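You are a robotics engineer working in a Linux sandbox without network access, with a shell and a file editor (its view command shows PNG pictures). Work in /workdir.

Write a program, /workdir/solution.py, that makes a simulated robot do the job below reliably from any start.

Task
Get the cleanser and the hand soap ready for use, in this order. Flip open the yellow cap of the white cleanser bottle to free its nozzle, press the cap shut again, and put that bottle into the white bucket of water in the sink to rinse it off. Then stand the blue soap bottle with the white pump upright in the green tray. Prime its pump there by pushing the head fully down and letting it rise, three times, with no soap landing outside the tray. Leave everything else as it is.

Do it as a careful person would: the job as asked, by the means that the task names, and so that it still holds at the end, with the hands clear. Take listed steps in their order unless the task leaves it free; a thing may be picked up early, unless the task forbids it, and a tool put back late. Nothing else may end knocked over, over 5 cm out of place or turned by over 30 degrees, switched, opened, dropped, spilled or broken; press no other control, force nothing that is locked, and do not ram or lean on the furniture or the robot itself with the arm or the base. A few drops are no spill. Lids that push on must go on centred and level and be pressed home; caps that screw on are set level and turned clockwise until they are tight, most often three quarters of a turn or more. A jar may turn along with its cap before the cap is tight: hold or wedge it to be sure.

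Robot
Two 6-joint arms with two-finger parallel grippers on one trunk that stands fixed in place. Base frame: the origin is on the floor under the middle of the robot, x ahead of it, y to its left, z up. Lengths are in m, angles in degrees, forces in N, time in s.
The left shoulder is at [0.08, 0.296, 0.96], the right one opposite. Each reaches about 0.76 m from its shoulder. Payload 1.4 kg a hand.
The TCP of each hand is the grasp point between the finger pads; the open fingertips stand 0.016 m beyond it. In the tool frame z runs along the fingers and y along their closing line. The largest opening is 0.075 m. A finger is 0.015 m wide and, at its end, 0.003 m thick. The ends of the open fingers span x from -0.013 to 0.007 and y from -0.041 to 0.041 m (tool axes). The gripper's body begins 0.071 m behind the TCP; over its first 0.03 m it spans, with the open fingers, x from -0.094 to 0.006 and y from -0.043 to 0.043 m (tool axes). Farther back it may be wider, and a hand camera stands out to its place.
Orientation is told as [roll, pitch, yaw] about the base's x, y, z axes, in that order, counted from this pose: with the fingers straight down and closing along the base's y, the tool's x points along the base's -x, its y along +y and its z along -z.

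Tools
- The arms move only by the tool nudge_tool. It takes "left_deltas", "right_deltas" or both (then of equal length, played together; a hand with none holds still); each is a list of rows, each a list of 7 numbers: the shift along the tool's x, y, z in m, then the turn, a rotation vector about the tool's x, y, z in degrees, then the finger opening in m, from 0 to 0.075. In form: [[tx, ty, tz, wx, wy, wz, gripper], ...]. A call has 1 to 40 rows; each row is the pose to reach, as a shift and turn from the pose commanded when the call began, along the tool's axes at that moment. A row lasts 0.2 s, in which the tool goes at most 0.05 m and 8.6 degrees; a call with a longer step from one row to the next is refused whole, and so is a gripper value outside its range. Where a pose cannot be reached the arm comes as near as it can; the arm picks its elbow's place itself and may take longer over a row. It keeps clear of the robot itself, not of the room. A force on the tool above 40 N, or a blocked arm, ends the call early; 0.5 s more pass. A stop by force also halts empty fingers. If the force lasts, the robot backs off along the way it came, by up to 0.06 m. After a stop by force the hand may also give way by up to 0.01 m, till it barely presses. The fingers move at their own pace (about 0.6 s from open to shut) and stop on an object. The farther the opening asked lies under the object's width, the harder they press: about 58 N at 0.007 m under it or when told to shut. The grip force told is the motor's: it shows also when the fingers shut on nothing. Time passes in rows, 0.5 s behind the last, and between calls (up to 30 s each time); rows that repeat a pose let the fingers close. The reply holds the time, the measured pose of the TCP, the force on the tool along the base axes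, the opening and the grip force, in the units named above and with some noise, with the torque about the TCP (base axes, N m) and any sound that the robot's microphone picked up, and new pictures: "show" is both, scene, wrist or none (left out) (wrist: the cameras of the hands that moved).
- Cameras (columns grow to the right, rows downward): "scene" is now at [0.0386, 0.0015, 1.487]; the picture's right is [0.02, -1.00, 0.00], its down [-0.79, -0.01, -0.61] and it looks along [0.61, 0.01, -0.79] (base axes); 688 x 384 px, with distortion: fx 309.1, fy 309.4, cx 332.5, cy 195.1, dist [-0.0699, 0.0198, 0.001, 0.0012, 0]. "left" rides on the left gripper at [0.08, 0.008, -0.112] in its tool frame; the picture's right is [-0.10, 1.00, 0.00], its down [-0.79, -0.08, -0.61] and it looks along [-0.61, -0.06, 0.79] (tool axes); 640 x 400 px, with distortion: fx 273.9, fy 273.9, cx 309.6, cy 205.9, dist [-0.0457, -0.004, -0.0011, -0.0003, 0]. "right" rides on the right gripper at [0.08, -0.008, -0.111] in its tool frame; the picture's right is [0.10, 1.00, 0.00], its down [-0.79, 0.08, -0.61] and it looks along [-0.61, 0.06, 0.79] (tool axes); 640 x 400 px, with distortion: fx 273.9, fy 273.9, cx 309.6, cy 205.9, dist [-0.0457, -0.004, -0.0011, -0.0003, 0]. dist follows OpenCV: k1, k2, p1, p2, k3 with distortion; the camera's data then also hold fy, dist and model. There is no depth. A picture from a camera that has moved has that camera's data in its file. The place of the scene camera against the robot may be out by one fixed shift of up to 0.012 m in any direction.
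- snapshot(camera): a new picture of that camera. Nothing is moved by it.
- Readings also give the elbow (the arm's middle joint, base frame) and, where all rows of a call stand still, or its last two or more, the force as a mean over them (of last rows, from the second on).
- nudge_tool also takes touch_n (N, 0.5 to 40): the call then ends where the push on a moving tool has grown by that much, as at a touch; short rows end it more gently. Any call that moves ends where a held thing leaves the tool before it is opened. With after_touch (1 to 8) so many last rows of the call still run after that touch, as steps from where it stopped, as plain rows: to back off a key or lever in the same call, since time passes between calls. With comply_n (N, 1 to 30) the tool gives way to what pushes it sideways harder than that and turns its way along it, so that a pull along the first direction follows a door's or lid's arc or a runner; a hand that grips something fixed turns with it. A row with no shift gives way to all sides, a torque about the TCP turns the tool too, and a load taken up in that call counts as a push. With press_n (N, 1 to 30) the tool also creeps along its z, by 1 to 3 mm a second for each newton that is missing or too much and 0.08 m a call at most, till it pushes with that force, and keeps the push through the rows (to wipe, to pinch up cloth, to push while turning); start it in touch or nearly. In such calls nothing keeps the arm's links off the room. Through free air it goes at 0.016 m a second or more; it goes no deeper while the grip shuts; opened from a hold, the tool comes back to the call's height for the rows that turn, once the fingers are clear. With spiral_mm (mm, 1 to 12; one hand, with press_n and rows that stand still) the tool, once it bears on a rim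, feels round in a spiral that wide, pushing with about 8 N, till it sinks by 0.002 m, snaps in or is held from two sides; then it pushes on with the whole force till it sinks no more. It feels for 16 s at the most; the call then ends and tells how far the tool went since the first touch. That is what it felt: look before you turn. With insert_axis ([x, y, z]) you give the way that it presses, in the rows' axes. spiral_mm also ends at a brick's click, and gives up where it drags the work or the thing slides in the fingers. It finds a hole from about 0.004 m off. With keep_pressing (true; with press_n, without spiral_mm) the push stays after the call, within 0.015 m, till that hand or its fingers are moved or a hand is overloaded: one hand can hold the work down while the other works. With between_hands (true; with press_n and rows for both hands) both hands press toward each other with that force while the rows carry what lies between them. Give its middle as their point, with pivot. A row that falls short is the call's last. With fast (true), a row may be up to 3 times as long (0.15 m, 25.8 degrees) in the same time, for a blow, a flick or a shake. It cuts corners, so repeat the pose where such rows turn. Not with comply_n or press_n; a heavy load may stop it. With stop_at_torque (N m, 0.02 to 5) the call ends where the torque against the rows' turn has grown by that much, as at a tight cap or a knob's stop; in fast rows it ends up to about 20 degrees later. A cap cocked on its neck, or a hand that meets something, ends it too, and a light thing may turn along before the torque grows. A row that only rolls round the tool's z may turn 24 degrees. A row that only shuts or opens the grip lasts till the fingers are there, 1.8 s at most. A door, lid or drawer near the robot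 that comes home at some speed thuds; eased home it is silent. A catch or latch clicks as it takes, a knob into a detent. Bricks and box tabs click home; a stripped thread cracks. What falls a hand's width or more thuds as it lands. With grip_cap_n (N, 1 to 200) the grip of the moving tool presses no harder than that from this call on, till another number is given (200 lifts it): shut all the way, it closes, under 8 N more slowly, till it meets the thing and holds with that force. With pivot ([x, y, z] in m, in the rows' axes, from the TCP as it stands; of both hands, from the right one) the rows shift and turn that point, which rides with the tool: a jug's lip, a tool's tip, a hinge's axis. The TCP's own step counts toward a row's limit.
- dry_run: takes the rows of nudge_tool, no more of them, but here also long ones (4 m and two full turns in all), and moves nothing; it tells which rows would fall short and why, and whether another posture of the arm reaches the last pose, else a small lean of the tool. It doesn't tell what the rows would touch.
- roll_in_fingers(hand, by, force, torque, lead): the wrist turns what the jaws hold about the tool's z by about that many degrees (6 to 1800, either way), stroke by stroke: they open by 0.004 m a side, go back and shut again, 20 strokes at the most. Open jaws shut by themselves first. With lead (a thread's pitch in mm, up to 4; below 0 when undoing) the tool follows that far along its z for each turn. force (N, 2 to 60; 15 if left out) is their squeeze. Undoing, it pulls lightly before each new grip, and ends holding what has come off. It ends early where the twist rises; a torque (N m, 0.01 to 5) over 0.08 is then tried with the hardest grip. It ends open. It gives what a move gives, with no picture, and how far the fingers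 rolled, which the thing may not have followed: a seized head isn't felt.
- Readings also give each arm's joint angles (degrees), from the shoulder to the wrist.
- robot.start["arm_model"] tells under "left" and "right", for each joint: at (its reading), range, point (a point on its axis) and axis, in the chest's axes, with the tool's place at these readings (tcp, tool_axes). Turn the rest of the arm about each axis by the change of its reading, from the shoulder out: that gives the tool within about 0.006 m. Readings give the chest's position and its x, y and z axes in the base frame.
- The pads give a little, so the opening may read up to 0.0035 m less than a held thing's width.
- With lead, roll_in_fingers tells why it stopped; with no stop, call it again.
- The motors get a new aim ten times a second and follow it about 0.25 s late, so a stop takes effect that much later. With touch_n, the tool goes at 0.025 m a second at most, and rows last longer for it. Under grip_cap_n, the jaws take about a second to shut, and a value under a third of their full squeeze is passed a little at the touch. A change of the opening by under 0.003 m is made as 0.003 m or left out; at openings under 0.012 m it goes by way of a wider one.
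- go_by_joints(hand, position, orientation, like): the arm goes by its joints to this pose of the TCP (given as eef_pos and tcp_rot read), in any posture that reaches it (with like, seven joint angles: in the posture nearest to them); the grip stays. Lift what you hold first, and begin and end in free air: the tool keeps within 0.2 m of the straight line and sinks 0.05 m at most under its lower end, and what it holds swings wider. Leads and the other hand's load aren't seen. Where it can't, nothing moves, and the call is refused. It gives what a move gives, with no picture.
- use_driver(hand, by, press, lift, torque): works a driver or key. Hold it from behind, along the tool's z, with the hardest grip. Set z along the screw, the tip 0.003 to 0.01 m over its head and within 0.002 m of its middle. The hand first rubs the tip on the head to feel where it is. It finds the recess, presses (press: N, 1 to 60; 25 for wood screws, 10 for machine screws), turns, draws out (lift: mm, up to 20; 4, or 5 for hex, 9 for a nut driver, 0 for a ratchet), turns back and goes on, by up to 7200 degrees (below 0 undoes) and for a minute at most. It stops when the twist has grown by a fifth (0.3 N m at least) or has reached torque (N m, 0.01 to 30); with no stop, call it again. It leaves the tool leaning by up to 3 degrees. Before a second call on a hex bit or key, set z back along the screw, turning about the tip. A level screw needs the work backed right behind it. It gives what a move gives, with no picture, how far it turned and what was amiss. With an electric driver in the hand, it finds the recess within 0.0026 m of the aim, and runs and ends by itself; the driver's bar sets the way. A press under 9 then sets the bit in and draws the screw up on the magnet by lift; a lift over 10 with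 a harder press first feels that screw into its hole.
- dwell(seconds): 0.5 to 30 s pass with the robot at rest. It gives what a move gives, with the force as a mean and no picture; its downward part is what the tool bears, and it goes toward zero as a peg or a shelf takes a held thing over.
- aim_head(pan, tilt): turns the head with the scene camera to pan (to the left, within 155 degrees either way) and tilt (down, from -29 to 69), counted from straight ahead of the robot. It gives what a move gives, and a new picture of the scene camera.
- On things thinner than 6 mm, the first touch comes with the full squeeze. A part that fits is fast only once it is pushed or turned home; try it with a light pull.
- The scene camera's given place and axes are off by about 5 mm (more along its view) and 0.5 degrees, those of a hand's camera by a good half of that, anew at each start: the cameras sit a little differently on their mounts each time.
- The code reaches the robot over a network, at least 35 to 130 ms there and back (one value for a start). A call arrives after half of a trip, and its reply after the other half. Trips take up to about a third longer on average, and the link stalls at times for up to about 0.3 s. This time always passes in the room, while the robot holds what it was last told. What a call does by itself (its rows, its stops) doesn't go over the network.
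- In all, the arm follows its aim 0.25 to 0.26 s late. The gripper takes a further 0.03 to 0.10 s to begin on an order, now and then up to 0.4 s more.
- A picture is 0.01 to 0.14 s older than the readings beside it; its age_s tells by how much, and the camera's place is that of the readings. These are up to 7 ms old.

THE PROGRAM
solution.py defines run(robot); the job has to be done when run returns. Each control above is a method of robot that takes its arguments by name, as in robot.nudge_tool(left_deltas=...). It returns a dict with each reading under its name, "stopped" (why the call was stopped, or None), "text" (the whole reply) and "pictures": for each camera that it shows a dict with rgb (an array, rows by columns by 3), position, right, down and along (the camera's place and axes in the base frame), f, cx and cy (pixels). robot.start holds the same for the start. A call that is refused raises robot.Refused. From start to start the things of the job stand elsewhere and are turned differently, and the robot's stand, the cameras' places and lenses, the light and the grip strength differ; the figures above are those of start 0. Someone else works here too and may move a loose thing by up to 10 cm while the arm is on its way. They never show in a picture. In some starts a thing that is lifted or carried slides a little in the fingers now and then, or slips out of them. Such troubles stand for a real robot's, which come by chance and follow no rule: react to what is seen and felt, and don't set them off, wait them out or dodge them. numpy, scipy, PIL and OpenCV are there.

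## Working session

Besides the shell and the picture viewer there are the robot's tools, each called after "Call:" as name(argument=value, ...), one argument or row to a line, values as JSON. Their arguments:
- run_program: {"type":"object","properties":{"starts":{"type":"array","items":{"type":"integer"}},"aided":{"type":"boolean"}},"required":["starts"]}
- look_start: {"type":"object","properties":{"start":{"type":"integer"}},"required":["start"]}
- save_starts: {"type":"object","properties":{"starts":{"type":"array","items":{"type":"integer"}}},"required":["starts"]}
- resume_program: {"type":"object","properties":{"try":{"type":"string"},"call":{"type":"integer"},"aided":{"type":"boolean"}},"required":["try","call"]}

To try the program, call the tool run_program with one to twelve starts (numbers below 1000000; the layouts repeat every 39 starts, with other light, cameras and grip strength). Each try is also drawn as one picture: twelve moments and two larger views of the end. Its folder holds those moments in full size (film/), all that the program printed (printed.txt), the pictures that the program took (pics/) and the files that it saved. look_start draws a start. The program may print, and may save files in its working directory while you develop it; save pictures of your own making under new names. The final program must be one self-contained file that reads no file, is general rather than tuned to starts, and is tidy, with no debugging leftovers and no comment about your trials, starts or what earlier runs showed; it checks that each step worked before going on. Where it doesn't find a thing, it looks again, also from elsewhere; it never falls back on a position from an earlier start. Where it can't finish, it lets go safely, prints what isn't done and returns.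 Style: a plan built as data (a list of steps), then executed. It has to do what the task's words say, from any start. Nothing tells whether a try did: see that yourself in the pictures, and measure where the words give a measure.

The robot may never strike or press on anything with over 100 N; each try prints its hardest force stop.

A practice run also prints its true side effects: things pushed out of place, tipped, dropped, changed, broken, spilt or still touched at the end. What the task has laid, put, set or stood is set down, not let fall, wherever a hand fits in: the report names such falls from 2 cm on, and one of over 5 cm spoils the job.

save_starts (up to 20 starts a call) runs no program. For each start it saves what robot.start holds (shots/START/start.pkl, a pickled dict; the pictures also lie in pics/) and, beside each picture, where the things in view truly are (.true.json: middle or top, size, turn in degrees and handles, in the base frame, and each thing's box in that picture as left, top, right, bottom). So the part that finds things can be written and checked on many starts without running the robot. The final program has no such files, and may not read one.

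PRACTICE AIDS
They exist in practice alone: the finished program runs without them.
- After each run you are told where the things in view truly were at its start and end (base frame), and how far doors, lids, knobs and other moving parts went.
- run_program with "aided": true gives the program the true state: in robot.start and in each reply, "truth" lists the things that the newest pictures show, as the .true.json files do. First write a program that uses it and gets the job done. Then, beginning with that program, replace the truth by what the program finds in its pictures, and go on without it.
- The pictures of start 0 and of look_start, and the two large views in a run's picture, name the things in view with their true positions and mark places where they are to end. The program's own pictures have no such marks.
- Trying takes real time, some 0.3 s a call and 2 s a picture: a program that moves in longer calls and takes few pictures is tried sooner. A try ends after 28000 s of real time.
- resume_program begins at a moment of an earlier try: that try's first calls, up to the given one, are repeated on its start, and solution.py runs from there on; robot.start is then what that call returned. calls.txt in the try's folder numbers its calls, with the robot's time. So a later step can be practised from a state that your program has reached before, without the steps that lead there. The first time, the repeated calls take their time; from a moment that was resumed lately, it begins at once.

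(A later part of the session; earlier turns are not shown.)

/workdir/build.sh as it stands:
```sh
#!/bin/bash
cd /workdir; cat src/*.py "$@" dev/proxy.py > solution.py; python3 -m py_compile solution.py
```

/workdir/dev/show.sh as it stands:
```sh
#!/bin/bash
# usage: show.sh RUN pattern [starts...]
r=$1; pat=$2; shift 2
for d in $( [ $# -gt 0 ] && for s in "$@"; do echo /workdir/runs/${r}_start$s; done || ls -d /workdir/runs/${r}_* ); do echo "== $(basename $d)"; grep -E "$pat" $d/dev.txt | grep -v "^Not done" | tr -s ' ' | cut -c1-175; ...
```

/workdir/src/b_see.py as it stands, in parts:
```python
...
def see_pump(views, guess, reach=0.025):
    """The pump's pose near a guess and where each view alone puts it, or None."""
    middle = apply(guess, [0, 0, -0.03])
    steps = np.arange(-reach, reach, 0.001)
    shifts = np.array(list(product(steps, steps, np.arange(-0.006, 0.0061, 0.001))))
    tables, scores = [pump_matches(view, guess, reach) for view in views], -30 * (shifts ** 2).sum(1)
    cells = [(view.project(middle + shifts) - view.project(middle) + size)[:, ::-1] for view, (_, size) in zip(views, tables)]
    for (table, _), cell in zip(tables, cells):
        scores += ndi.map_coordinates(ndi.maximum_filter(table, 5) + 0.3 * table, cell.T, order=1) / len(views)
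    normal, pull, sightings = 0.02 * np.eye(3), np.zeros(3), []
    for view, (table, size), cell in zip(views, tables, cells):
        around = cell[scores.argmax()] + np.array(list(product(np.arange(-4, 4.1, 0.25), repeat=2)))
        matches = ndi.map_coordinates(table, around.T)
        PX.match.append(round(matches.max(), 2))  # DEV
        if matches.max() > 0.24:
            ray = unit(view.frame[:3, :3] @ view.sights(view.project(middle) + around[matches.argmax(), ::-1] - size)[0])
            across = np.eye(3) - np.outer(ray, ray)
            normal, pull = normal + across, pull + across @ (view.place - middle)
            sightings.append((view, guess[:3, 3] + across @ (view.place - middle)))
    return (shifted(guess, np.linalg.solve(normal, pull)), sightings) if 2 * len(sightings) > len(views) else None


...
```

```bash
cd /workdir && sed -n 1,290p src/e_job.py
```

```text
# ----------------------------------------------------------------- the job

# Joint angles at which the hand camera overlooks the sink from well above it.
OVERLOOKS = [(-22, -100, 76, 66, 42, -50), (-5, -120, 100, 55, 20, 20), (8, -105, 80, 74, 8, -35),
             (35, -92, 72, 76, -8, 5), (38, -78, 54, 64, -40, 58), (30, -56, 38, 52, -10, -20),
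             (16, -72, 44, 58, 2, 5)]
HOME = pose([0.30, -0.25, 0.885], FINGERS_DOWN)
ASIDE = pose([0.30, -0.47, 1.10], aimed(-10, 50))
CLEANSER_WEIGHT, SOAP_WEIGHT = 7.0, 2.4
CLEANSER = np.array([(0, y, z, 0.024) for y, z in product((-0.017, 0.017), (-0.2, -0.16, -0.12, -0.08))])
LID_DIP, LID_SHUT, LID_OPEN = 16, 6, 125
RISES = [0, 0.02, 0.04, 0.06, 0.08, 0.105, 0.14, 0.19, 0.25, 0.305]   # of the cleanser over the bucket's floor


def natural_heading(place):
    return bearing(place - ARM_BASE["right"])


def backed(tool, distance):
    return tool @ pose([0, 0, -distance])


def tip_at(place, axes):
    return pose(place - axes @ FINGERTIP, axes)


def needed(thing, name):
    if thing is None:
        raise Failed(f"{name} is not seen")
    return thing


class Job:
    def __init__(self, robot):
        self.rig, self.room = Rig(robot), Room()
        self.arm = self.rig.right
        PX.job = self  # DEV
        self.scene_shift = np.zeros(3)
        self.trail, self.weight = [], 0.0   # the way that a held thing has come, and its weight
        self.pump_force, self.strokes = 19.0, 0

    # Moving about

    def go(self, target):
        if not self.arm.command_known:
            self.arm.park(self.arm.read_pose)
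        self.arm.move(*self.room.way(self.arm.goal, target), speed=0.18, by_joints=True)

    def withdraw(self, distance):
        self.arm.move(shifted(self.arm.goal, -distance * toward(bearing(self.arm.goal[:3, 2]))))

    def take(self, grip, width, weight):
        self.arm.move(grip, speed=0.06)
        self.arm.settle()
        if abs(self.arm.grip(0) - width) > 0.008:
            raise Failed("the fingers missed the bottle")
        self.trail, self.weight = [grip], weight

    def lift(self, *way):
        arm, width = self.arm, self.arm.width
        self.trail += way
        self.rig.play({arm: arm.route(exert=load(self.weight * UP)) + arm.route(*way)})
        PX.hand(arm, 'lifted')  # DEV
        if arm.width < width - 0.006:
            raise Failed("the bottle slipped in the fingers")

    def set_down(self, *way, rows):
        """Carry the held thing along a way, then let its support take its weight."""
        arm = self.arm
        self.trail += way
        self.rig.play({arm: arm.route(*way, speed=0.3, rows=rows) + arm.route(exert=load(-0.5 * UP), rows=6)})
        PX.hand(arm, 'down')  # DEV

    def release(self, opening=OPEN):
        """Open by degrees, so that a leaning bottle comes upright between the fingers."""
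        self.arm.grip(min(self.arm.width + 0.012, opening))
        self.arm.grip(opening)
        self.trail = []

    def let_go(self):
        """Put back whatever is held and take the hand clear."""
        arm = self.arm
        if self.trail:
            reached = int(np.argmin([gap(tool, arm.pose)[0] for tool in self.trail]))
            if arm.width > 0.01:
                self.rig.play({arm: arm.route(exert=load(self.weight * UP)) + arm.route(*self.trail[reached::-1], speed=0.14)
                               + arm.route(exert=load(), rows=5)})
                self.release()
            elif reached:
                arm.move(*self.trail[reached:0:-1])
            self.trail = []
        arm.move(exert=load(), speed=0.05)
        if self.room.sink_front is not None:
            arm.grip(min(arm.width + 0.014, OPEN))
            if self.room.hand_clearance(arm.goal) < 0.015:
                arm.move(backed(arm.goal, 0.045))
            arm.opening = OPEN
            self.go(ASIDE)
            arm.park(ASIDE)

    # Looking

    def look_from_head(self, pan=-12):
        view = View(self.rig.call("aim_head", pan=pan, tilt=48)["pictures"]["scene"])
        view.frame = shifted(view.frame, self.scene_shift)
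        balls = arm_balls(self.arm.pose, hand_balls(self.arm.opening))
        corners = balls[:, None, :3] + balls[:, None, 3:] * np.array(list(product((-1, 1), repeat=3)))
        view.hidden = view.shadow(*corners, corners[-5:].reshape(-1, 3))
        return view

    def overlook(self):
        """A view from the head with the hand aside, and the hand camera's views from above."""
        scene, views = self.look_from_head(), []
        for joints in OVERLOOKS:
            self.arm.move(chain("right", joints)[0], speed=0.2, by_joints=True)
            views.append(self.arm.look())
        return scene, views

    def seek(self, see, name):
        """Look for a thing ahead, then to either side, then with the empty hand's camera from above."""
        def views():
            yield from map(self.look_from_head, (-12, -40, 15))
            if not self.trail:
                yield from self.overlook()[1]

        return needed(next((found for found in map(see, views()) if found is not None), None), name)

    def look_around(self, top, swings, above=0.04):
        """Views of a bottle's top from close by and from several sides, as steep as the arm allows."""
        views = []
        for heading in natural_heading(top) + np.array(swings):
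            tools = (pose(top + above * UP - (0.04 + 0.009 * k) * toward(heading), aimed(heading, 56 - 2.5 * k))
                     for k in range(18))
            tool = next((t for t in tools if self.room.reach_cost(t) == 0 and self.room.hand_clearance(t) > 0.02), None)
            if tool is not None:
                self.go(tool)
                views.append(self.arm.look())
        return views

    def calibrate(self, scene, views):
        """Fit the hand to its views, and the head camera to the hand's by the bucket that both see."""
        self.arm.calibrate(views)
        # The further off an arm's readings are, the less steady it is near full stretch.
        error = gap(HOME, chain("right", joints_for("right", HOME) + self.arm.offsets)[0])[0]
        self.room.least_bend = min(226 * np.sqrt(0.005 + error), 36)
        print('least bend %.1f' % self.room.least_bend)  # DEV
        self.room.bucket, from_head = needed(see_bucket(scene, *views), "the bucket"), see_bucket(scene)
        if from_head is not None:
            shift = (self.room.bucket - from_head)[:3, 3]
            self.scene_shift, scene.frame = self.scene_shift + shift, shifted(scene.frame, shift)

    def survey(self):
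        arm, room, rig = self.arm, self.room, self.rig
        rig.play({a: a.route(shifted(a.pose, max(1.07 - a.pose[2, 3], 0) * UP)) for a in (rig.left, rig.right)})
        rig.left.park(pose([0.22, 0.36, 1.07], aimed(15, 70)))
        arm.park(ASIDE)
        scene, views = self.overlook()
        self.calibrate(scene, views)
        top = self.spot_cap(views)
        room.sink_front, room.sink_side, room.tray = see_counter_edge(scene) + 0.08, top[1] - 0.042, see_tray(scene)
        close = self.look_around(top, (45, -40, 0))
        self.calibrate(scene, views + close)
        self.place_cap(close, views)

    def spot_cap(self, views):
        """Where the cap's top roughly is."""
        top = needed(locate(views, "yellow", LEDGE + CLEANSER_HEIGHT - 0.012), "the cleanser") + 0.012 * UP
        self.room.cap = pose(top)
        return top

    def place_cap(self, close, views):
        """The cap's pose from close views; where no shut cap is seen, one with a raised lid is looked for."""
        def agree(places):
            return len(places) >= 2 and np.ptp(places, axis=0).max() < 0.015

        tops = [top for top in map(see_cap, close) if top is not None]
        if not agree(tops):
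            rough = pose(self.room.cap[:3, 3], turn([0, 0, see_tab(views + close, self.room.cap[:3, 3])]))
            tops = [cap[:3, 3] for cap, _ in filter(None, (see_lid(view, rough) for view in close))]
        if not agree(tops):
            raise Failed("the views of the cap disagree")
        top = np.mean(tops, 0)
        self.room.cap = pose(top, turn([0, 0, see_tab(views + close, top)]))
        PX.survey(self)  # DEV

    def find_cleanser(self):
        _, views = self.overlook()
        self.place_cap(self.look_around(self.spot_cap(views), (45, -40, 0), above=0.06), views)

    # The flip lid

    def hinge_heading(self):
        natural = natural_heading(self.room.cap[:3, 3])
        return natural + wrap(bearing(self.room.cap[:3, 1]) - natural, 180)

    def cap_grip(self, heading, dip, beyond=0.014):
        """The fingers across the whole cap, their tips so far beyond its axis."""
        return tip_at(apply(self.room.cap, [0.001, 0, -0.014 - beyond]) + beyond * toward(heading), aimed(heading, dip))

    def lid_grip(self, angle):
        """The fingers across the lid, from its tab to its hinge side."""
        cap, axes = self.room.cap, aimed(self.hinge_heading(), LID_DIP)
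        middle = apply(cap, [0.002, 0, HINGE[2]])
        return lid_swing(cap, angle) @ turned(pose(middle - 0.006 * axes[:, 0], axes), 6 * cap[:3, 1], middle)

    def lid_fork(self, angle):
        """The fingers on either face of the raised lid."""
        cap, heading = self.room.cap, self.hinge_heading()
        place = apply(lid_swing(cap, 90) @ cap, [0.004, 0, -0.005]) + 0.007 * toward(heading)
        return lid_swing(cap, angle - 90) @ tip_at(place, aimed(heading, LID_DIP))

    def lid_press(self, angle):
        """The shut fingertips on the lid's top."""
        cap, heading = self.room.cap, self.hinge_heading()
        return tip_at(apply(lid_swing(cap, angle) @ cap, [0.005, 0, 0]) + 0.002 * toward(heading), aimed(heading, 25))

    def lid_angle(self, at_most=LID_RANGE):
        """Look at the lid; the cap's place is corrected too, mostly across the line of sight."""
        view = self.arm.look()
        cap, angle = needed(see_lid(view, self.room.cap, at_most), "the cap")
        shift, sight = (cap - self.room.cap)[:3, 3], unit(cap[:3, 3] - view.place)
        PX.tell('seen %.1f' % angle, (shift * 1e3).round(1), 'err', ((self.arm.pose - self.arm.goal)[:3, 3] * 1e3).round(1), self.arm.width, PX.m())  # DEV
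        if np.linalg.norm(shift) > 0.015:
            raise Failed("the cleanser is not where it was")
        self.room.cap = shifted(cap, -0.7 * (shift @ sight) * sight)
        return angle

    def face_cleanser(self):
        """Turn the bottle on the spot where the hand cannot work along its hinge."""
        room, natural = self.room, natural_heading(self.room.cap[:3, 3])
        askew = self.hinge_heading() - natural
        if abs(askew) < 20 or abs(askew) < 48 and room.allows(
                [self.lid_grip(0), self.lid_grip(70), self.lid_fork(40), self.lid_fork(155)], 0.056):
            return
        grips = [self.cap_grip(natural + share * askew, LID_DIP) for share in np.linspace(0.5, -0.4, 7)]
        self.go(backed(grips[0], 0.06))
        self.lid_angle()
        self.take(grips[0], 2 * CAP_RADIUS, CLEANSER_WEIGHT)
        self.arm.move(exert=load(0.8 * CLEANSER_WEIGHT * UP))
        self.set_down(*grips[1:], rows=16)
        self.release()
        self.withdraw(0.06)
        self.place_cap(self.look_around(room.cap[:3, 3], (-45, 45, 0)), [])

    def fork_lid(self):
        """Slip the fingers over the raised lid; gives its angle."""
        arm = self.arm
        arm.move(backed(self.lid_fork(self.lid_angle()), 0.035))
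        angle = self.lid_angle()
        arm.opening = 0.03
        arm.move(self.lid_fork(angle), speed=0.04)
        arm.settle()
        arm.grip(0.015)
        return angle

    def open_cap(self):
        arm = self.arm
        self.face_cleanser()
        self.go(backed(self.lid_grip(0), 0.05))
        if self.lid_angle() < 45:
            arm.move(self.lid_grip(0))
            angle = self.lid_angle()
            angle = 0 if angle < LID_SHUT else angle
            arm.move(self.lid_grip(angle))
            arm.settle(0.001)
            arm.grip(0)
            arm.move(*map(self.lid_grip, np.linspace(angle, 70, 15)), speed=0.06)
            arm.grip(0.056)
            self.withdraw(0.045)
            if self.lid_angle() < 45:
                raise Failed("the lid did not come up")
        arm.move(*map(self.lid_fork, np.linspace(self.fork_lid(), LID_RANGE + 6, 12)), speed=0.08)
        if self.lid_angle() < LID_OPEN:
            raise Failed("the lid is not wide open")

    def shut_cap(self):
        arm = self.arm
        if arm.opening == OPEN:
            self.go(backed(self.lid_grip(0), 0.05))
            if self.lid_angle() > 55:
                self.fork_lid()
        if arm.opening < OPEN:
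            arm.move(*map(self.lid_fork, np.linspace(self.lid_angle(), 40, 14)), speed=0.08)
            self.withdraw(0.04)
        arm.opening = 0.0
        arm.move(shifted(self.lid_press(90), -0.04 * toward(self.hinge_heading())))
        angle = self.lid_angle()
        if angle > 65:
```

```bash
cd /workdir && sed -n 290,540p src/e_job.py
```

```text
        if angle > 65:
            raise Failed("the lid did not swing back")
        arm.move(self.lid_press(angle + 30))
        arm.settle()
        arm.move(*map(self.lid_press, np.linspace(angle + 20, 0, 10)), speed=0.03)
        for force in (5, 11):
            arm.move(exert=load(-force * UP, FINGERTIP), speed=0.03)
            arm.move(exert=load(), speed=0.05)
            if self.lid_angle(at_most=60) < LID_SHUT:
                break
        arm.move(shifted(arm.goal, 0.025 * UP))
        arm.grip(OPEN)
        if self.lid_angle() > LID_SHUT:
            raise Failed("the lid is not shut")

    # The bucket

    def way_into_bucket(self):
        """The hand's poses from the grip on the ledge to the bucket's floor."""
        room, hinge = self.room, self.hinge_heading()

        def tool_at(rise, hold, x, y, heading, lean):
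            low = self.cap_grip(hinge, *hold)[2, 3] - LEDGE + BUCKET_FLOOR
            return pose([x, y, low + rise], aimed(heading, hold[0] + lean))

        def cost(rise, hold, *where):
            tool = tool_at(rise, hold, *where)
            bottle = placed(inverse(room.bucket) @ tool @ inverse(self.cap_grip(hinge, *hold)) @ room.cap, CLEANSER)
            to_wall = (-beyond_bucket_wall(bottle) - bottle[:, 3]).min()
            return (shortfall(room.hand_clearance(tool, 0.055, False), 0.03) + room.reach_cost(tool)
                    + 0.3 * shortfall(to_wall, 0.012 + 0.08 * rise) + (where[3] / 14) ** 4)

        def end_cost(dip, beyond, *where):
            return (cost(0, (dip, beyond), *where) + room.reach_cost(self.cap_grip(hinge, dip, beyond))
                    + ((dip - 30) / 60) ** 2 + 0.4 * shortfall(beyond, 0.014))

        def lift_cost(x, y, heading, lean):
            tool = tool_at(RISES[-1], hold, x, y, heading, lean)
            excess = max(0, trailing(tool, load(CLEANSER_WEIGHT * UP)) - 0.06)
            return room.reach_cost(tool) + (lean / 20) ** 4 + (excess / 0.006) ** 2

        def next_to(where, span, price):
            return search(lambda *new: price(*new) + 0.1 * (((new - where) / span) ** 2).sum(),
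                          where - span, where + span, tries=20, best=1)

        x, y = room.bucket[:2, 3]
        hold, where = np.split(search(end_cost, [12, 0.007, x - 0.15, y - 0.15, -10, -8],
                                      [42, 0.014, x + 0.1, y + 0.15, 85, 8], tries=1500, best=6), [2])
        tools = [tool_at(0, hold, *where)]
        print('bucket plan', np.round(hold, 3), np.round(where, 3), 'clear %.3f' % room.hand_clearance(tools[0], 0.055, False))  # DEV
        for before, rise in zip(RISES, RISES[1:]):
            where = next_to(where, np.array([1, 1, 400, 250]) * (rise - before), partial(cost, rise, hold))
            tools.append(tool_at(rise, hold, *where))
        grip = self.cap_grip(hinge, *hold)
        lifted = next_to(np.r_[grip[:2, 3], hinge, 0], np.array([0.05, 0.02, 12, 16]), lift_cost)
        return [grip, tool_at(RISES[-1], hold, *lifted), *tools[::-1]]

    def check_bucket(self):
        distance, angle = gap(needed(see_bucket(self.look_from_head()), "the bucket"), self.room.bucket)
        print('bucket check %.3f %.1f' % (distance, angle))  # DEV
        if distance > 0.02 or angle > 10:
            raise Failed("the bucket is not where it was")

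    def cleanser_in_bucket(self, scene):
        spots = [scene.on_level(pixels_of(patch), BUCKET_RIM).mean(0) for patch in blobs(scene.colour("yellow"), 15)]
        return any(beyond_bucket_wall(apply(inverse(self.room.bucket), [spot]))[0] < 0 for spot in spots)

    def find_bucket(self):
        scene, views = self.overlook()
        self.room.bucket = needed(see_bucket(scene, *views), "the bucket")
        self.go(ASIDE)
        if self.cleanser_in_bucket(scene):
            self.room.cap = None
        else:
            self.find_cleanser()

    def rinse(self):
        arm, room = self.arm, self.room
        if room.cap is not None:
            self.check_bucket()
            grip, lifted, *descent = self.way_into_bucket()
            if gap(arm.goal, grip)[0] > 0.08:
                self.go(backed(grip, 0.06))
                self.lid_angle()
            self.take(grip, 2 * CAP_RADIUS, CLEANSER_WEIGHT)
            self.lift(lifted)
            self.check_bucket()
            self.set_down(*descent, rows=30)
            arm.snapshot(); PX.snapshot(camera='scene'); PX.hand(arm, 'in bucket')  # DEV
            if arm.pose[2, 3] - descent[-1][2, 3] > 0.045:
                raise Failed("the bottle did not reach the bucket's floor")
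            self.release(0.065)
            room.cap = None
            arm.move(exert=load())
            arm.move(*descent[-2::-1], speed=0.08)
            arm.opening = OPEN
            self.go(ASIDE)
        if not self.cleanser_in_bucket(self.look_from_head()):
            raise Failed("the cleanser is not in the bucket")

    # The soap

    def find_soap(self, floor=LEDGE):
        room = self.room
        room.tray = self.seek(see_tray, "the tray")
        PX.tray(self)  # DEV
        middle = self.seek(lambda view: locate([view], "soap", floor + 0.055), "the soap")
        room.pump = pose([*middle[:2], floor + SOAP_HEIGHT])
        PX.soap(self, 'from head')  # DEV
        self.place_pump((-35, 35, 0))

    def place_pump(self, swings):
        room, top = self.room, self.room.pump[:3, 3]
        views = self.look_around(top, swings)
        middle = needed(locate(views, "soap", top[2] - 0.09, top, 0.06), "the soap")
        pump, sightings = needed(see_pump(views, pose(middle + 0.09 * UP)), "the soap's pump")
        room.pump = pose(pump[:3, 3], turn([0, 0, see_nozzle(sightings)]))
        PX.soap(self, 'placed', 'rough', ((middle - pump[:3, 3])[:2] * 1e3).round())  # DEV

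    def sight_pump(self):
        view = self.arm.look()
        pump, _ = needed(see_pump([view], self.room.pump, 0.008), "the soap's pump")
        if view.sample(1.0 * view.colour("soap"), apply(pump, soap_section(0.094, 0.7))).mean() < 0.1:
            raise Failed("the soap is not where it was")
        PX.match.append(view.sample(1.0 * view.colour("soap"), apply(pump, soap_section(0.094, 0.7))).mean().round(2))  # DEV
        self.room.pump = pump
        PX.soap(self, 'sighted')  # DEV

    def collar_grip(self, heading, dip):
        return tip_at(apply(self.room.pump, [0, 0, -0.051]) + 0.009 * toward(heading), aimed(heading, dip))

    def collar_cost(self, heading, dip):
        """The cost of a grip on the pump's collar: tight places, and a finger that meets the nozzle."""
        room, grip = self.room, self.collar_grip(heading, dip)
        x, y, z = apply(inverse(grip) @ room.pump, [0.026, 0, -0.012])
        caught = np.clip(min(x + 0.010 + 0.9 * (FINGERTIP[2] - z), abs(y) - 0.012), 0, 0.012)
        put = self.place_in_tray(bearing(room.pump[:3, 0]) - heading) @ inverse(room.pump) @ grip
        tight = sum(shortfall(room.hand_clearance(tool, 0.06, False), wanted)
                    for tool, wanted in ((backed(grip, 0.045), 0.015), (grip, 0.015), (put, 0.025)))
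        return (room.reach_cost(grip) + 0.3 * shortfall(room.spare_bend(grip), 12) + tight + 25 * caught
                + ((dip - 20) / 60) ** 2 + (heading / 200) ** 2)

    def place_in_tray(self, nozzle):
        """The pump's pose in the tray: a nozzle so many degrees off the fingers is turned into line with the arm."""
        middle = self.room.tray[:3, 3]
        heading = natural_heading(middle)
        nozzle += heading - np.clip(0.8 * wrap(nozzle, 180), -50, 50)
        spot = middle - np.clip(middle[0] - 0.53, 0, 0.025) * toward(heading) - 0.015 * toward(nozzle)
        return upright(*spot[:2], nozzle, TRAY_FLOOR + SOAP_HEIGHT)

    def stand_soap(self):
        arm, room = self.arm, self.room
        room.sink_side = (room.sink_side + room.pump[1, 3] - 0.044) / 2
        heading, dip = search(self.collar_cost, [-50, 5], [50, 40], tries=200)
        print('collar grip %.0f %.0f cost %.2f clear %.3f nozzle %.0f' % (heading, dip, self.collar_cost(heading, dip), room.hand_clearance(self.collar_grip(heading, dip), 0.06, False), wrap(bearing(room.pump[:3, 0]) - heading)))  # DEV
        self.go(shifted(backed(self.collar_grip(heading, dip), 0.045), 0.02 * UP))
        self.sight_pump()
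        arm.grip(0.06)
        grip = self.collar_grip(heading, dip)
        self.take(grip, 0.029, SOAP_WEIGHT)
        homeward = -toward(natural_heading(grip[:3, 3]))
        raised = (shifted(grip, 0.16 * UP + back * homeward) for back in np.arange(0.05, 0.13, 0.01))
        self.lift(shifted(grip, 0.02 * UP + 0.008 * homeward), shifted(min(raised, key=room.reach_cost), 0.02 * homeward))
        hold, nozzle = inverse(room.pump) @ grip, bearing(room.pump[:3, 0]) - heading
        room.pump = None
        self.lift(shifted(self.place_in_tray(nozzle) @ hold, 0.07 * UP))
        room.tray = needed(see_tray(self.look_from_head()), "the tray")
        PX.tray(self)  # DEV
        heading = bearing(arm.pose[:3, 2])
        held = see_held_soap(arm.look(), arm.pose @ inverse(hold), heading)
        PX.held(self, held)  # DEV
        pump = self.place_in_tray(nozzle)
        put = pump @ inverse(held) @ arm.pose
        self.set_down(shifted(put, 0.06 * UP), put, rows=12)
        arm.snapshot(); PX.held(self, pump)  # DEV
        if arm.pose[2, 3] - arm.goal[2, 3] > 0.02:
            raise Failed("the bottle did not reach the tray's floor")
        self.release()
        room.pump = pump
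        arm.move(backed(arm.goal, 0.06), exert=load(), speed=0.06)
        self.check_soap()

    def check_soap(self):
        """The bottle stands upright in the tray, with its nozzle well inside the rim."""
        self.place_pump((30, -35, 0))
        spots = apply(inverse(self.room.tray) @ self.room.pump, [[0, 0, 0], [0.04, 0, 0]])
        if beyond_box(spots, *TRAY_HALF, 0.018).max() > -0.012:
            raise Failed("the soap would not land in the tray")

    def head_grip(self, heading, dip):
        """The pads on either side of the domed head, off which bare fingertips would slide."""
        axes = aimed(heading, dip)
        return pose(apply(self.room.pump, [0, 0, -0.0065]) - axes @ PADS, axes)

    def head_cost(self, heading, dip):
        above = shifted(self.head_grip(heading, dip), 0.028 * UP)
        return (self.room.reach_cost(above) + shortfall(self.room.hand_clearance(above, 0.04, False), 0.04)
                + shortfall(JOINT_HIGH[3] - joints_for("right", above)[3], 13) + shortfall(dip, 38)
                + 10 * trailing(above, load(-self.pump_force * UP, PADS))
                + (wrap(heading - bearing(self.room.pump[:3, 0]), 180) / 60) ** 2)

    def push_pump(self):
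        """Push the head down and let it rise; the stroke counts if the head is seen down or blocks the arm."""
        arm, room = self.arm, self.room
        how = search(self.head_cost, [-60, 25], [45, 52], tries=100, best=2)
        if arm.opening == OPEN:
            self.go(shifted(self.head_grip(*how), 0.028 * UP))
            arm.grip(0.042)
        self.sight_pump()
        grip = self.head_grip(*how)
        arm.move(grip, speed=0.04)
        arm.settle(0.001)
        if not 0.016 < arm.grip(0) < 0.030:
            raise Failed("the fingers missed the pump's head")
        e0 = inverse(pose(room.pump[:3, 3], turn([0, 0, how[0]]))) @ arm.pose  # DEV
        w0 = arm.width  # DEV
        # The push eases for the picture, since an arm that stays far behind its command is stopped.
        holding = min(self.pump_force - 2, 0.1 / trailing(grip, load(-UP, PADS)))
        down = arm.route(shifted(grip, -0.014 * UP), exert=load(-self.pump_force * UP, PADS), speed=0.04)
        try:
            self.rig.play({arm: down + down[-1:] * 2 + arm.route(exert=load(-holding * UP, PADS))})
        except Failed as stop:
            self.strokes += "blocked" in str(stop) and arm.width > 0.016
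            raise
        pushed = see_stroke(arm.look(), room.pump)
        PX.press(self, how, pushed, e0, w0)  # DEV
        arm.move(grip, exert=load(), speed=0.05)
        arm.grip(0.042)
        if needed(pushed, "the soap's pump") < 0.7 * STROKE:
            self.pump_force += 3
            raise Failed("the pump's head did not go fully down")
        self.strokes += 1

    def prime(self, number):
        if self.strokes < number:
            self.push_pump()
        depth = needed(see_stroke(self.arm.look(), self.room.pump), "the soap's pump")
        PX.soap(self, 'risen', depth)  # DEV
        if depth > STROKE / 2:
            raise Failed("the pump's head did not rise")

    def clear_hands(self):
        self.arm.opening = OPEN
        self.go(ASIDE)
```

```bash
cd /workdir && dev/show.sh 030 'bend|moving|  P|Could|!!' | cut -c1-150; sed -i 's/if matches.max() > 0.24:/if matches.max() > (0.2 if len(views) > 1 else 0.24):/' src/b_see.py && ./build.sh
```

```text
== 030_start11
 moving 7 3.2
least bend 21.5
least bend 23.1
 P 144 [-25. 49.] seen 0.01 true 0.009 0 [-1. -1.1 -4.6] [ -3.2 -0.1 -18.7] w 0.0209 0.0209 noz 1 lag 0.092 [0.55]
 P 159 [-25. 49.] seen 0.0095 true 0.009 0 [ 0.8 0.2 -4.8] [ -1. 0.6 -19.6] w 0.0209 0.0209 noz 1 lag 0.097 [0.57]
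 P 174 [-25. 49.] seen 0.01 true 0.009 0 [-0.7 0.5 -5.2] [ -2.8 -0.4 -19.3] w 0.0209 0.0209 noz 1 lag 0.092 [0.57]
== 030_start12
least bend 23.5
least bend 24.3
 P 146 [-16. 50.] seen 0.009000000000000001 true 0.009 0 [-1.4 0.4 -6.1] [ -4. 0.1 -20.5] w 0.0211 0.0211 noz 0 lag 0.093 [0.54]
 P 157 [-16. 50.] seen 0.009000000000000001 true 0.009 0 [-1.2 -0.1 -5.9] [ -3.8 0.9 -20.6] w 0.0211 0.0211 noz 0 lag 0.094 [0.56]
 P 172 [-16. 50.] seen 0.009000000000000001 true 0.009 0 [-0.3 -0.7 -4.8] [ -3.2 -0.9 -19.8] w 0.0211 0.0211 noz 0 lag 0.092 [0.58]
== 030_start14
least bend 22.9
least bend 23.3
 P 140 [-20. 51.] seen 0.0095 true 0.009 0 [-0.4 1. -6.9] [ -3.2 0.5 -20.6] w 0.021 0.021 noz 0 lag 0.090 [0.55]
 P 154 [-20. 51.] seen 0.0095 true 0.009 0 [ 0.3 -0.4 -5.6] [ -3. -0.4 -19.5] w 0.021 0.021 noz 0 lag 0.088 [0.59]
 P 169 [-20. 51.] seen 0.0085 true 0.009 0 [ 0.3 -0.8 -4.4] [ -2.1 -1.9 -18.4] w 0.021 0.021 noz 0 lag 0.092 [0.53]
== 030_start15
least bend 23.6
least bend 24.0
 P 144 [18. 45.] seen 0.01 true 0.009 0 [-0.2 0.6 -6.7] [ -2.9 0.8 -21.6] w 0.0211 0.0211 noz -2 lag 0.093 [0.42]
 P 156 [17. 46.] seen 0.01 true 0.009 0 [ 0.4 -0. -6.6] [ -2.3 1. -20.8] w 0.0211 0.0211 noz -1 lag 0.093 [0.44]
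 P 167 [17. 46.] seen 0.01 true 0.009 0 [-0.6 -0.2 -5.8] [ -3.5 0.4 -20.4] w 0.0211 0.0211 noz -1 lag 0.094 [0.43]
== 030_start16
least bend 33.8
least bend 33.6
 P 139 [ 8. 50.] seen 0.0095 true 0.009 0 [-0.6 -0.6 -4.9] [ -2.5 1. -17.9] w 0.021 0.021 noz 0 lag 0.093 [0.56]
 P 152 [ 8. 50.] seen 0.009000000000000001 true 0.009 0 [-0.2 -0.2 -7.2] [ -3.5 1.2 -20.9] w 0.021 0.021 noz 0 lag 0.091 [0.57]
 P 163 [ 8. 50.] seen 0.009000000000000001 true 0.009 0 [-0.5 -0.1 -6.6] [ -3.3 1. -19.7] w 0.021 0.021 noz 0 lag 0.092 [0.57]
== 030_start17
least bend 27.7
least bend 28.6
 moving 50 4.0
 moving 51 3.6
 P 145 [-8. 50.] seen 0.01 true 0.009 0 [-0.2 0.3 -6.5] [ -2.8 0.7 -20.2] w 0.0212 0.0212 noz 180 lag 0.090 [0.49]
 P 157 [-8. 50.] seen 0.0095 true 0.009 0 [ 0.3 -0.1 -6.4] [ -2.7 -0.1 -20.1] w 0.0212 0.0212 noz 180 lag 0.090 [0.45]
 P 168 [-8. 50.] seen 0.008 true 0.009 0 [-0.8 0.1 -7.3] [ -3.9 -0.1 -20.4] w 0.0212 0.0212 noz 180 lag 0.090 [0.43]
== 030_start2
least bend 23.0
least bend 24.6
 moving 72 2.5
 moving 73 2.6
 moving 74 3.5
 moving 75 2.1
 moving 76 3.8
 moving 77 1.8
 moving 78 3.7
 moving 79 3.7
 P 175 [-25. 48.] seen 0.0095 true 0.009 0 [-0.4 0.6 -5.2] [ -3.8 0.2 -20.4] w 0.0209 0.0209 noz -179 lag 0.092 [0.57]
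 P 190 [-25. 48.] seen 0.01 true 0.009 0 [-0.4 -0.5 -3.2] [ -4.2 0.3 -18.2] w 0.0209 0.0209 noz -179 lag 0.090 [0.59]
 P 202 [-25. 48.] seen 0.009000000000000001 true 0.009 0 [-0.7 -0.3 -6.6] [ -3.3 -0.5 -21.3] w 0.0209 0.0209 noz -179 lag 0.092 [0.54]
== 030_start9
least bend 25.0
least bend 25.1
 P 140 [-12. 52.] seen 0.01 true 0.009 0 [ 0.4 -0.6 -6.9] [ -2.6 -0.4 -21.4] w 0.021 0.021 noz -180 lag 0.090 [0.45]
 P 153 [-12. 52.] seen 0.0095 true 0.009 0 [-0.5 -0.6 -6.6] [ -3.7 0.3 -21.9] w 0.021 0.021 noz 180 lag 0.090 [0.52]
 P 165 [-12. 52.] seen 0.0095 true 0.009 0 [ 0.9 -0.4 -5.3] [ -2.9 -1. -19.9] w 0.021 0.021 noz 180 lag 0.091 [0.48]
```

Call:
run_program(
  starts=[21,22,23,25,26,27,28],
  aided=true,
)

```text
start 21: the program ran to its end; ended at 255 s after 195 calls; force stops 0; side effects: none; picture: runs/031_start21/film.png
truly, at the start (base frame, m): cream cleanser flip lid middle [0.632, -0.263, 1.038], turned to -0.0 degrees (shut 0.0, open 150.0); cream cleanser middle [0.632, -0.263, 0.931], turned -155.0 degrees; bucket middle [0.653, 0.029, 0.751], turned -84.0 degrees; hand soap bottle middle [0.755, -0.257, 0.894], turned -11.0 degrees; hand soap pump middle [0.752, -0.257, 0.976], slid to -0.0 (shut 0.0, open 0.009); peg tray middle [0.5, -0.415, 0.934], turned 0.0 degrees; bucket handle middle [0.667, -0.106, 0.886], turned to -0.0 degrees (shut 0.0, open 164.0); tall plastic cup middle [0.665, -0.182, 0.695], turned -90.0 degrees
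truly, at the end (base frame, m): cream cleanser flip lid middle [0.699, 0.042, 0.836], turned to -0.0 degrees (shut 0.0, open 150.0); cream cleanser middle [0.699, 0.042, 0.729], turned -136.0 degrees; bucket middle [0.653, 0.029, 0.751], turned -84.0 degrees; hand soap bottle middle [0.503, -0.419, 0.984], turned -33.0 degrees; peg tray top [0.5, -0.415, 0.918], turned 0.0 degrees; hand soap pump middle [0.5, -0.418, 1.066], slid to -0.0 (shut 0.0, open 0.009); peg tray middle [0.5, -0.415, 0.934], turned 0.0 degrees; soil level dial middle [0.581, -0.604, 1.024], turned to 76.0 degrees (shut 0.0, open 114.0); wash temperature dial middle [0.581, -0.712, 1.024], turned to 76.0 degrees (shut 0.0, open 114.0); washer lid middle [0.267, -0.861, 0.911], turned to -0.0 degrees (shut 0.0, open 103.0)
truly, parts that move: cream cleanser flip lid turns from 0 (shut) to 150 (open) degrees: -0 at the start, -0 to 150 on the way, -0 at the end; hand soap pump slides from 0 (shut) to 9 (open) mm: -0 at the start, -0 to 9 on the way, -0 at the end; bucket handle turns from 0 (shut) to 164 (open) degrees: -0 at the start, -0 to -0 on the way, -0 at the end; soil level dial turns from 0 (shut) to 114 (open) degrees: 76 at the start, 76 to 76 on the way, 76 at the end; wash temperature dial turns from 0 (shut) to 114 (open) degrees: 76 at the start, 76 to 76 on the way, 76 at the end; washer lid turns from 0 (shut) to 103 (open) degrees: -0 at the start, -0 to -0 on the way, -0 at the end; swivel spout turns from -35 (shut) to 60 (open) degrees: 35.5 at the start, 35.5 to 35.5 on the way, 35.5 at the end; castile soap pump slides from 0 (shut) to 9 (open) mm: -0 at the start, -0 to -0 on the way, -0 at the end
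All steps are done.

start 22: the program ran to its end; ended at 223 s after 175 calls; force stops 0; side effects: none; picture: runs/031_start22/film.png
truly, at the start (base frame, m): cream cleanser flip lid middle [0.561, -0.212, 1.038], turned to -0.0 degrees (shut 0.0, open 150.0); cream cleanser middle [0.561, -0.211, 0.931], turned 20.0 degrees; bucket middle [0.647, 0.115, 0.751], turned 93.0 degrees; hand soap bottle middle [0.66, -0.199, 0.894], turned -6.0 degrees; hand soap pump middle [0.657, -0.2, 0.976], slid to -0.0 (shut 0.0, open 0.009); peg tray middle [0.5, -0.365, 0.934], turned 0.0 degrees; bucket handle middle [0.64, 0.251, 0.886], turned to -0.0 degrees (shut 0.0, open 164.0); tall plastic cup middle [0.665, -0.132, 0.695], turned -90.0 degrees; soil level dial middle [0.581, -0.554, 1.024], turned to 76.0 degrees (shut 0.0, open 114.0)
truly, at the end (base frame, m): cream cleanser flip lid middle [0.617, 0.048, 0.836], turned to -0.0 degrees (shut 0.0, open 150.0); cream cleanser middle [0.617, 0.048, 0.729], turned 12.0 degrees; bucket middle [0.647, 0.115, 0.751], turned 93.0 degrees; hand soap bottle middle [0.507, -0.385, 0.984], turned -27.0 degrees; peg tray top [0.5, -0.365, 0.918], turned 0.0 degrees; hand soap pump middle [0.504, -0.385, 1.066], slid to -0.0 (shut 0.0, open 0.009); peg tray middle [0.5, -0.365, 0.934], turned 0.0 degrees; soil level dial middle [0.581, -0.554, 1.024], turned to 76.0 degrees (shut 0.0, open 114.0); wash temperature dial middle [0.581, -0.662, 1.024], turned to 76.0 degrees (shut 0.0, open 114.0); washer lid middle [0.267, -0.811, 0.911], turned to -0.0 degrees (shut 0.0, open 103.0)
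truly, parts that move: cream cleanser flip lid turns from 0 (shut) to 150 (open) degrees: -0 at the start, -0 to 145.1 on the way, -0 at the end; hand soap pump slides from 0 (shut) to 9 (open) mm: -0 at the start, -0 to 9 on the way, -0 at the end; bucket handle turns from 0 (shut) to 164 (open) degrees: -0 at the start, -0 to -0 on the way, -0 at the end; soil level dial turns from 0 (shut) to 114 (open) degrees: 76 at the start, 76 to 76 on the way, 76 at the end; swivel spout turns from -35 (shut) to 60 (open) degrees: 35.5 at the start, 35.5 to 35.5 on the way, 35.5 at the end; wash temperature dial turns from 0 (shut) to 114 (open) degrees: 76 at the start, 76 to 76 on the way, 76 at the end; washer lid turns from 0 (shut) to 103 (open) degrees: -0 at the start, -0 to -0 on the way, -0 at the end; castile soap pump slides from 0 (shut) to 9 (open) mm: -0 at the start, -0 to -0 on the way, -0 at the end
All steps are done.

start 23: the program ran to its end; ended at 227 s after 174 calls; force stops 0; side effects: none; picture: runs/031_start23/film.png
truly, at the start (base frame, m): cream cleanser flip lid middle [0.576, -0.246, 1.038], turned to -0.0 degrees (shut 0.0, open 150.0); cream cleanser middle [0.576, -0.246, 0.931], turned 3.0 degrees; bucket middle [0.653, 0.029, 0.751], turned -84.0 degrees; hand soap bottle middle [0.754, -0.26, 0.894], turned 173.0 degrees; hand soap pump middle [0.757, -0.259, 0.976], slid to -0.0 (shut 0.0, open 0.009); peg tray middle [0.5, -0.415, 0.934], turned 0.0 degrees; bucket handle middle [0.667, -0.106, 0.886], turned to -0.0 degrees (shut 0.0, open 164.0); tall plastic cup middle [0.665, -0.182, 0.695], turned -90.0 degrees; measuring cup middle [0.727, 0.362, 0.957], turned -63.0 degrees
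truly, at the end (base frame, m): cream cleanser flip lid middle [0.696, 0.039, 0.836], turned to -0.0 degrees (shut 0.0, open 150.0); cream cleanser middle [0.696, 0.039, 0.729], turned 49.0 degrees; bucket middle [0.653, 0.029, 0.751], turned -84.0 degrees; hand soap bottle middle [0.478, -0.413, 0.984], turned 137.0 degrees; peg tray top [0.5, -0.415, 0.918], turned 0.0 degrees; hand soap pump middle [0.48, -0.415, 1.066], slid to -0.0 (shut 0.0, open 0.009); peg tray middle [0.5, -0.415, 0.934], turned 0.0 degrees; soil level dial middle [0.581, -0.604, 1.024], turned to 76.0 degrees (shut 0.0, open 114.0); wash temperature dial middle [0.581, -0.712, 1.024], turned to 76.0 degrees (shut 0.0, open 114.0); washer lid middle [0.267, -0.861, 0.911], turned to -0.0 degrees (shut 0.0, open 103.0)
truly, parts that move: cream cleanser flip lid turns from 0 (shut) to 150 (open) degrees: -0 at the start, -0 to 145 on the way, -0 at the end; hand soap pump slides from 0 (shut) to 9 (open) mm: -0 at the start, -0 to 9 on the way, -0 at the end; bucket handle turns from 0 (shut) to 164 (open) degrees: -0 at the start, -0 to -0 on the way, -0 at the end; soil level dial turns from 0 (shut) to 114 (open) degrees: 76 at the start, 76 to 76 on the way, 76 at the end; wash temperature dial turns from 0 (shut) to 114 (open) degrees: 76 at the start, 76 to 76 on the way, 76 at the end; washer lid turns from 0 (shut) to 103 (open) degrees: -0 at the start, -0 to -0 on the way, -0 at the end; swivel spout turns from -35 (shut) to 60 (open) degrees: 35.5 at the start, 35.5 to 35.5 on the way, 35.5 at the end; castile soap pump slides from 0 (shut) to 9 (open) mm: -0 at the start, -0 to -0 on the way, -0 at the end
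All steps are done.

start 25: the program ran to its end; ended at 295 s after 245 calls; force stops 0; side effects: none; picture: runs/031_start25/film.png
truly, at the start (base frame, m): cream cleanser flip lid middle [0.6, -0.264, 1.038], turned to -0.0 degrees (shut 0.0, open 150.0); cream cleanser middle [0.6, -0.264, 0.931], turned 30.0 degrees; bucket middle [0.653, 0.029, 0.751], turned -84.0 degrees; hand soap bottle middle [0.75, -0.257, 0.894], turned -53.0 degrees; hand soap pump middle [0.747, -0.255, 0.976], slid to -0.0 (shut 0.0, open 0.009); peg tray middle [0.5, -0.415, 0.934], turned 0.0 degrees; bucket handle middle [0.667, -0.106, 0.886], turned to -0.0 degrees (shut 0.0, open 164.0); tall plastic cup middle [0.665, -0.182, 0.695], turned -90.0 degrees; measuring cup middle [0.727, 0.362, 0.957], turned -63.0 degrees
truly, at the end (base frame, m): cream cleanser flip lid middle [0.683, 0.057, 0.836], turned to -0.0 degrees (shut 0.0, open 150.0); cream cleanser middle [0.683, 0.058, 0.729], turned 57.0 degrees; bucket middle [0.653, 0.029, 0.751], turned -84.0 degrees; hand soap bottle middle [0.508, -0.426, 0.984], turned -41.0 degrees; peg tray top [0.5, -0.415, 0.918], turned 0.0 degrees; hand soap pump middle [0.505, -0.424, 1.066], slid to -0.0 (shut 0.0, open 0.009); peg tray middle [0.5, -0.415, 0.934], turned 0.0 degrees; soil level dial middle [0.581, -0.604, 1.024], turned to 76.0 degrees (shut 0.0, open 114.0); wash temperature dial middle [0.581, -0.712, 1.024], turned to 76.0 degrees (shut 0.0, open 114.0); washer lid middle [0.267, -0.861, 0.911], turned to -0.0 degrees (shut 0.0, open 103.0)
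truly, parts that move: cream cleanser flip lid turns from 0 (shut) to 150 (open) degrees: -0 at the start, -0 to 145.9 on the way, -0 at the end; hand soap pump slides from 0 (shut) to 9 (open) mm: -0 at the start, -0 to 9 on the way, -0 at the end; bucket handle turns from 0 (shut) to 164 (open) degrees: -0 at the start, -0 to -0 on the way, -0 at the end; soil level dial turns from 0 (shut) to 114 (open) degrees: 76 at the start, 76 to 76 on the way, 76 at the end; wash temperature dial turns from 0 (shut) to 114 (open) degrees: 76 at the start, 76 to 76 on the way, 76 at the end; washer lid turns from 0 (shut) to 103 (open) degrees: -0 at the start, -0 to -0 on the way, -0 at the end; swivel spout turns from -35 (shut) to 60 (open) degrees: 35.5 at the start, 35.5 to 35.5 on the way, 35.5 at the end; castile soap pump slides from 0 (shut) to 9 (open) mm: -0 at the start, -0 to -0 on the way, -0 at the end
  !! 84 stopped in row 7 (right hand): the held thing left the tool; the commanded pose is now the measured one
Could not put the cleanser into the bucket: stopped in row 7 (right hand): the held thing left the tool; the commanded pose is now the measured one
All steps are done.

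start 26: the program ran to its end; ended at 221 s after 176 calls; force stops 0; side effects: none; picture: runs/031_start26/film.png
truly, at the start (base frame, m): cream cleanser flip lid middle [0.571, -0.2, 1.038], turned to -0.0 degrees (shut 0.0, open 150.0); cream cleanser middle [0.571, -0.2, 0.931], turned -173.0 degrees; bucket middle [0.653, 0.079, 0.751], turned -84.0 degrees; hand soap bottle middle [0.737, -0.213, 0.894], turned -179.0 degrees; hand soap pump middle [0.74, -0.212, 0.976], slid to -0.0 (shut 0.0, open 0.009); peg tray middle [0.505, -0.386, 0.934], turned 179.0 degrees; bucket handle middle [0.667, -0.056, 0.886], turned to -0.0 degrees (shut 0.0, open 164.0); tall plastic cup middle [0.665, -0.132, 0.695], turned -90.0 degrees; soil level dial middle [0.581, -0.554, 1.024], turned to 76.0 degrees (shut 0.0, open 114.0)
truly, at the end (base frame, m): cream cleanser flip lid middle [0.627, 0.095, 0.836], turned to -0.0 degrees (shut 0.0, open 150.0); cream cleanser middle [0.627, 0.095, 0.729], turned -179.0 degrees; bucket middle [0.653, 0.079, 0.751], turned -84.0 degrees; hand soap bottle middle [0.483, -0.384, 0.984], turned 153.0 degrees; hand soap pump middle [0.486, -0.384, 1.066], slid to -0.0 (shut 0.0, open 0.009); peg tray middle [0.505, -0.386, 0.934], turned 179.0 degrees; soil level dial middle [0.581, -0.554, 1.024], turned to 76.0 degrees (shut 0.0, open 114.0); wash temperature dial middle [0.581, -0.662, 1.024], turned to 76.0 degrees (shut 0.0, open 114.0); washer lid middle [0.267, -0.811, 0.911], turned to -0.0 degrees (shut 0.0, open 103.0)
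truly, parts that move: cream cleanser flip lid turns from 0 (shut) to 150 (open) degrees: -0 at the start, -0 to 145.4 on the way, -0 at the end; hand soap pump slides from 0 (shut) to 9 (open) mm: -0 at the start, -0 to 9 on the way, -0 at the end; bucket handle turns from 0 (shut) to 164 (open) degrees: -0 at the start, -0 to -0 on the way, -0 at the end; soil level dial turns from 0 (shut) to 114 (open) degrees: 76 at the start, 76 to 76 on the way, 76 at the end; outlet test button slides from 0 (shut) to 2 (open) mm: -0 at the start, -0 to -0 on the way, -0 at the end; outlet reset button slides from 0 (shut) to 2 (open) mm: -0 at the start, -0 to -0 on the way, -0 at the end; wash temperature dial turns from 0 (shut) to 114 (open) degrees: 76 at the start, 76 to 76 on the way, 76 at the end; washer lid turns from 0 (shut) to 103 (open) degrees: -0 at the start, -0 to -0 on the way, -0 at the end
All steps are done.

start 27: the program ran to its end; ended at 221 s after 176 calls; force stops 0; side effects: none; picture: runs/031_start27/film.png
truly, at the start (base frame, m): cream cleanser flip lid middle [0.587, -0.264, 1.038], turned to -0.0 degrees (shut 0.0, open 150.0); cream cleanser middle [0.587, -0.264, 0.931], turned 17.0 degrees; bucket middle [0.653, 0.029, 0.751], turned -84.0 degrees; hand soap bottle middle [0.699, -0.261, 0.894], turned -127.0 degrees; hand soap pump middle [0.7, -0.258, 0.976], slid to -0.0 (shut 0.0, open 0.009); peg tray middle [0.562, -0.429, 0.934], turned -177.0 degrees; bucket handle middle [0.667, -0.106, 0.886], turned to -0.0 degrees (shut 0.0, open 164.0); tall plastic cup middle [0.665, -0.182, 0.695], turned -90.0 degrees; measuring cup middle [0.727, 0.362, 0.957], turned -63.0 degrees
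truly, at the end (base frame, m): cream cleanser flip lid middle [0.671, 0.061, 0.836], turned to -0.0 degrees (shut 0.0, open 150.0); cream cleanser middle [0.671, 0.061, 0.729], turned 65.0 degrees; bucket middle [0.653, 0.029, 0.751], turned -84.0 degrees; hand soap bottle middle [0.518, -0.434, 0.984], turned 165.0 degrees; peg tray top [0.562, -0.429, 0.918], turned -177.0 degrees; hand soap pump middle [0.521, -0.434, 1.066], slid to -0.0 (shut 0.0, open 0.009); peg tray middle [0.562, -0.429, 0.934], turned -177.0 degrees; soil level dial middle [0.581, -0.604, 1.024], turned to 76.0 degrees (shut 0.0, open 114.0); wash temperature dial middle [0.581, -0.712, 1.024], turned to 76.0 degrees (shut 0.0, open 114.0); washer lid middle [0.267, -0.861, 0.911], turned to -0.0 degrees (shut 0.0, open 103.0)
truly, parts that move: cream cleanser flip lid turns from 0 (shut) to 150 (open) degrees: -0 at the start, -0 to 145.1 on the way, -0 at the end; hand soap pump slides from 0 (shut) to 9 (open) mm: -0 at the start, -0 to 9 on the way, -0 at the end; bucket handle turns from 0 (shut) to 164 (open) degrees: -0 at the start, -0 to -0 on the way, -0 at the end; outlet test button slides from 0 (shut) to 2 (open) mm: -0 at the start, -0 to -0 on the way, -0 at the end; outlet reset button slides from 0 (shut) to 2 (open) mm: -0 at the start, -0 to -0 on the way, -0 at the end; soil level dial turns from 0 (shut) to 114 (open) degrees: 76 at the start, 76 to 76 on the way, 76 at the end; wash temperature dial turns from 0 (shut) to 114 (open) degrees: 76 at the start, 76 to 76 on the way, 76 at the end; washer lid turns from 0 (shut) to 103 (open) degrees: -0 at the start, -0 to -0 on the way, -0 at the end
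All steps are done.

start 28: the program ran to its end; ended at 228 s after 176 calls; force stops 0; side effects: none; picture: runs/031_start28/film.png
truly, at the start (base frame, m): cream cleanser flip lid middle [0.603, -0.208, 1.038], turned to -0.0 degrees (shut 0.0, open 150.0); cream cleanser middle [0.603, -0.208, 0.931], turned -158.0 degrees; bucket middle [0.653, 0.079, 0.751], turned -84.0 degrees; hand soap bottle middle [0.711, -0.213, 0.894], turned -16.0 degrees; hand soap pump middle [0.708, -0.213, 0.976], slid to -0.0 (shut 0.0, open 0.009); peg tray middle [0.5, -0.365, 0.934], turned 0.0 degrees; bucket handle middle [0.667, -0.056, 0.886], turned to -0.0 degrees (shut 0.0, open 164.0); tall plastic cup middle [0.665, -0.132, 0.695], turned -90.0 degrees; soil level dial middle [0.581, -0.554, 1.024], turned to 76.0 degrees (shut 0.0, open 114.0)
truly, at the end (base frame, m): cream cleanser flip lid middle [0.67, 0.103, 0.836], turned to -0.0 degrees (shut 0.0, open 150.0); cream cleanser middle [0.67, 0.102, 0.729], turned -128.0 degrees; bucket middle [0.653, 0.079, 0.751], turned -84.0 degrees; hand soap bottle middle [0.521, -0.374, 0.984], turned -37.0 degrees; peg tray top [0.5, -0.365, 0.918], turned 0.0 degrees; hand soap pump middle [0.518, -0.373, 1.066], slid to -0.0 (shut 0.0, open 0.009); peg tray middle [0.5, -0.365, 0.934], turned 0.0 degrees; soil level dial middle [0.581, -0.554, 1.024], turned to 76.0 degrees (shut 0.0, open 114.0); wash temperature dial middle [0.581, -0.662, 1.024], turned to 76.0 degrees (shut 0.0, open 114.0); washer lid middle [0.267, -0.811, 0.911], turned to -0.0 degrees (shut 0.0, open 103.0); washer cycle dial middle [0.577, -0.815, 1.015], turned to 0.0 degrees (shut 0.0, open 225.0)
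truly, parts that move: cream cleanser flip lid turns from 0 (shut) to 150 (open) degrees: -0 at the start, -0 to 142.7 on the way, -0 at the end; hand soap pump slides from 0 (shut) to 9 (open) mm: -0 at the start, -0 to 9 on the way, -0 at the end; bucket handle turns from 0 (shut) to 164 (open) degrees: -0 at the start, -0 to -0 on the way, -0 at the end; soil level dial turns from 0 (shut) to 114 (open) degrees: 76 at the start, 76 to 76 on the way, 76 at the end; outlet test button slides from 0 (shut) to 2 (open) mm: -0 at the start, -0 to -0 on the way, -0 at the end; outlet reset button slides from 0 (shut) to 2 (open) mm: -0 at the start, -0 to -0 on the way, -0 at the end; swivel spout turns from -35 (shut) to 60 (open) degrees: 35.5 at the start, 35.5 to 35.5 on the way, 35.5 at the end; wash temperature dial turns from 0 (shut) to 114 (open) degrees: 76 at the start, 76 to 76 on the way, 76 at the end
All steps are done.
```

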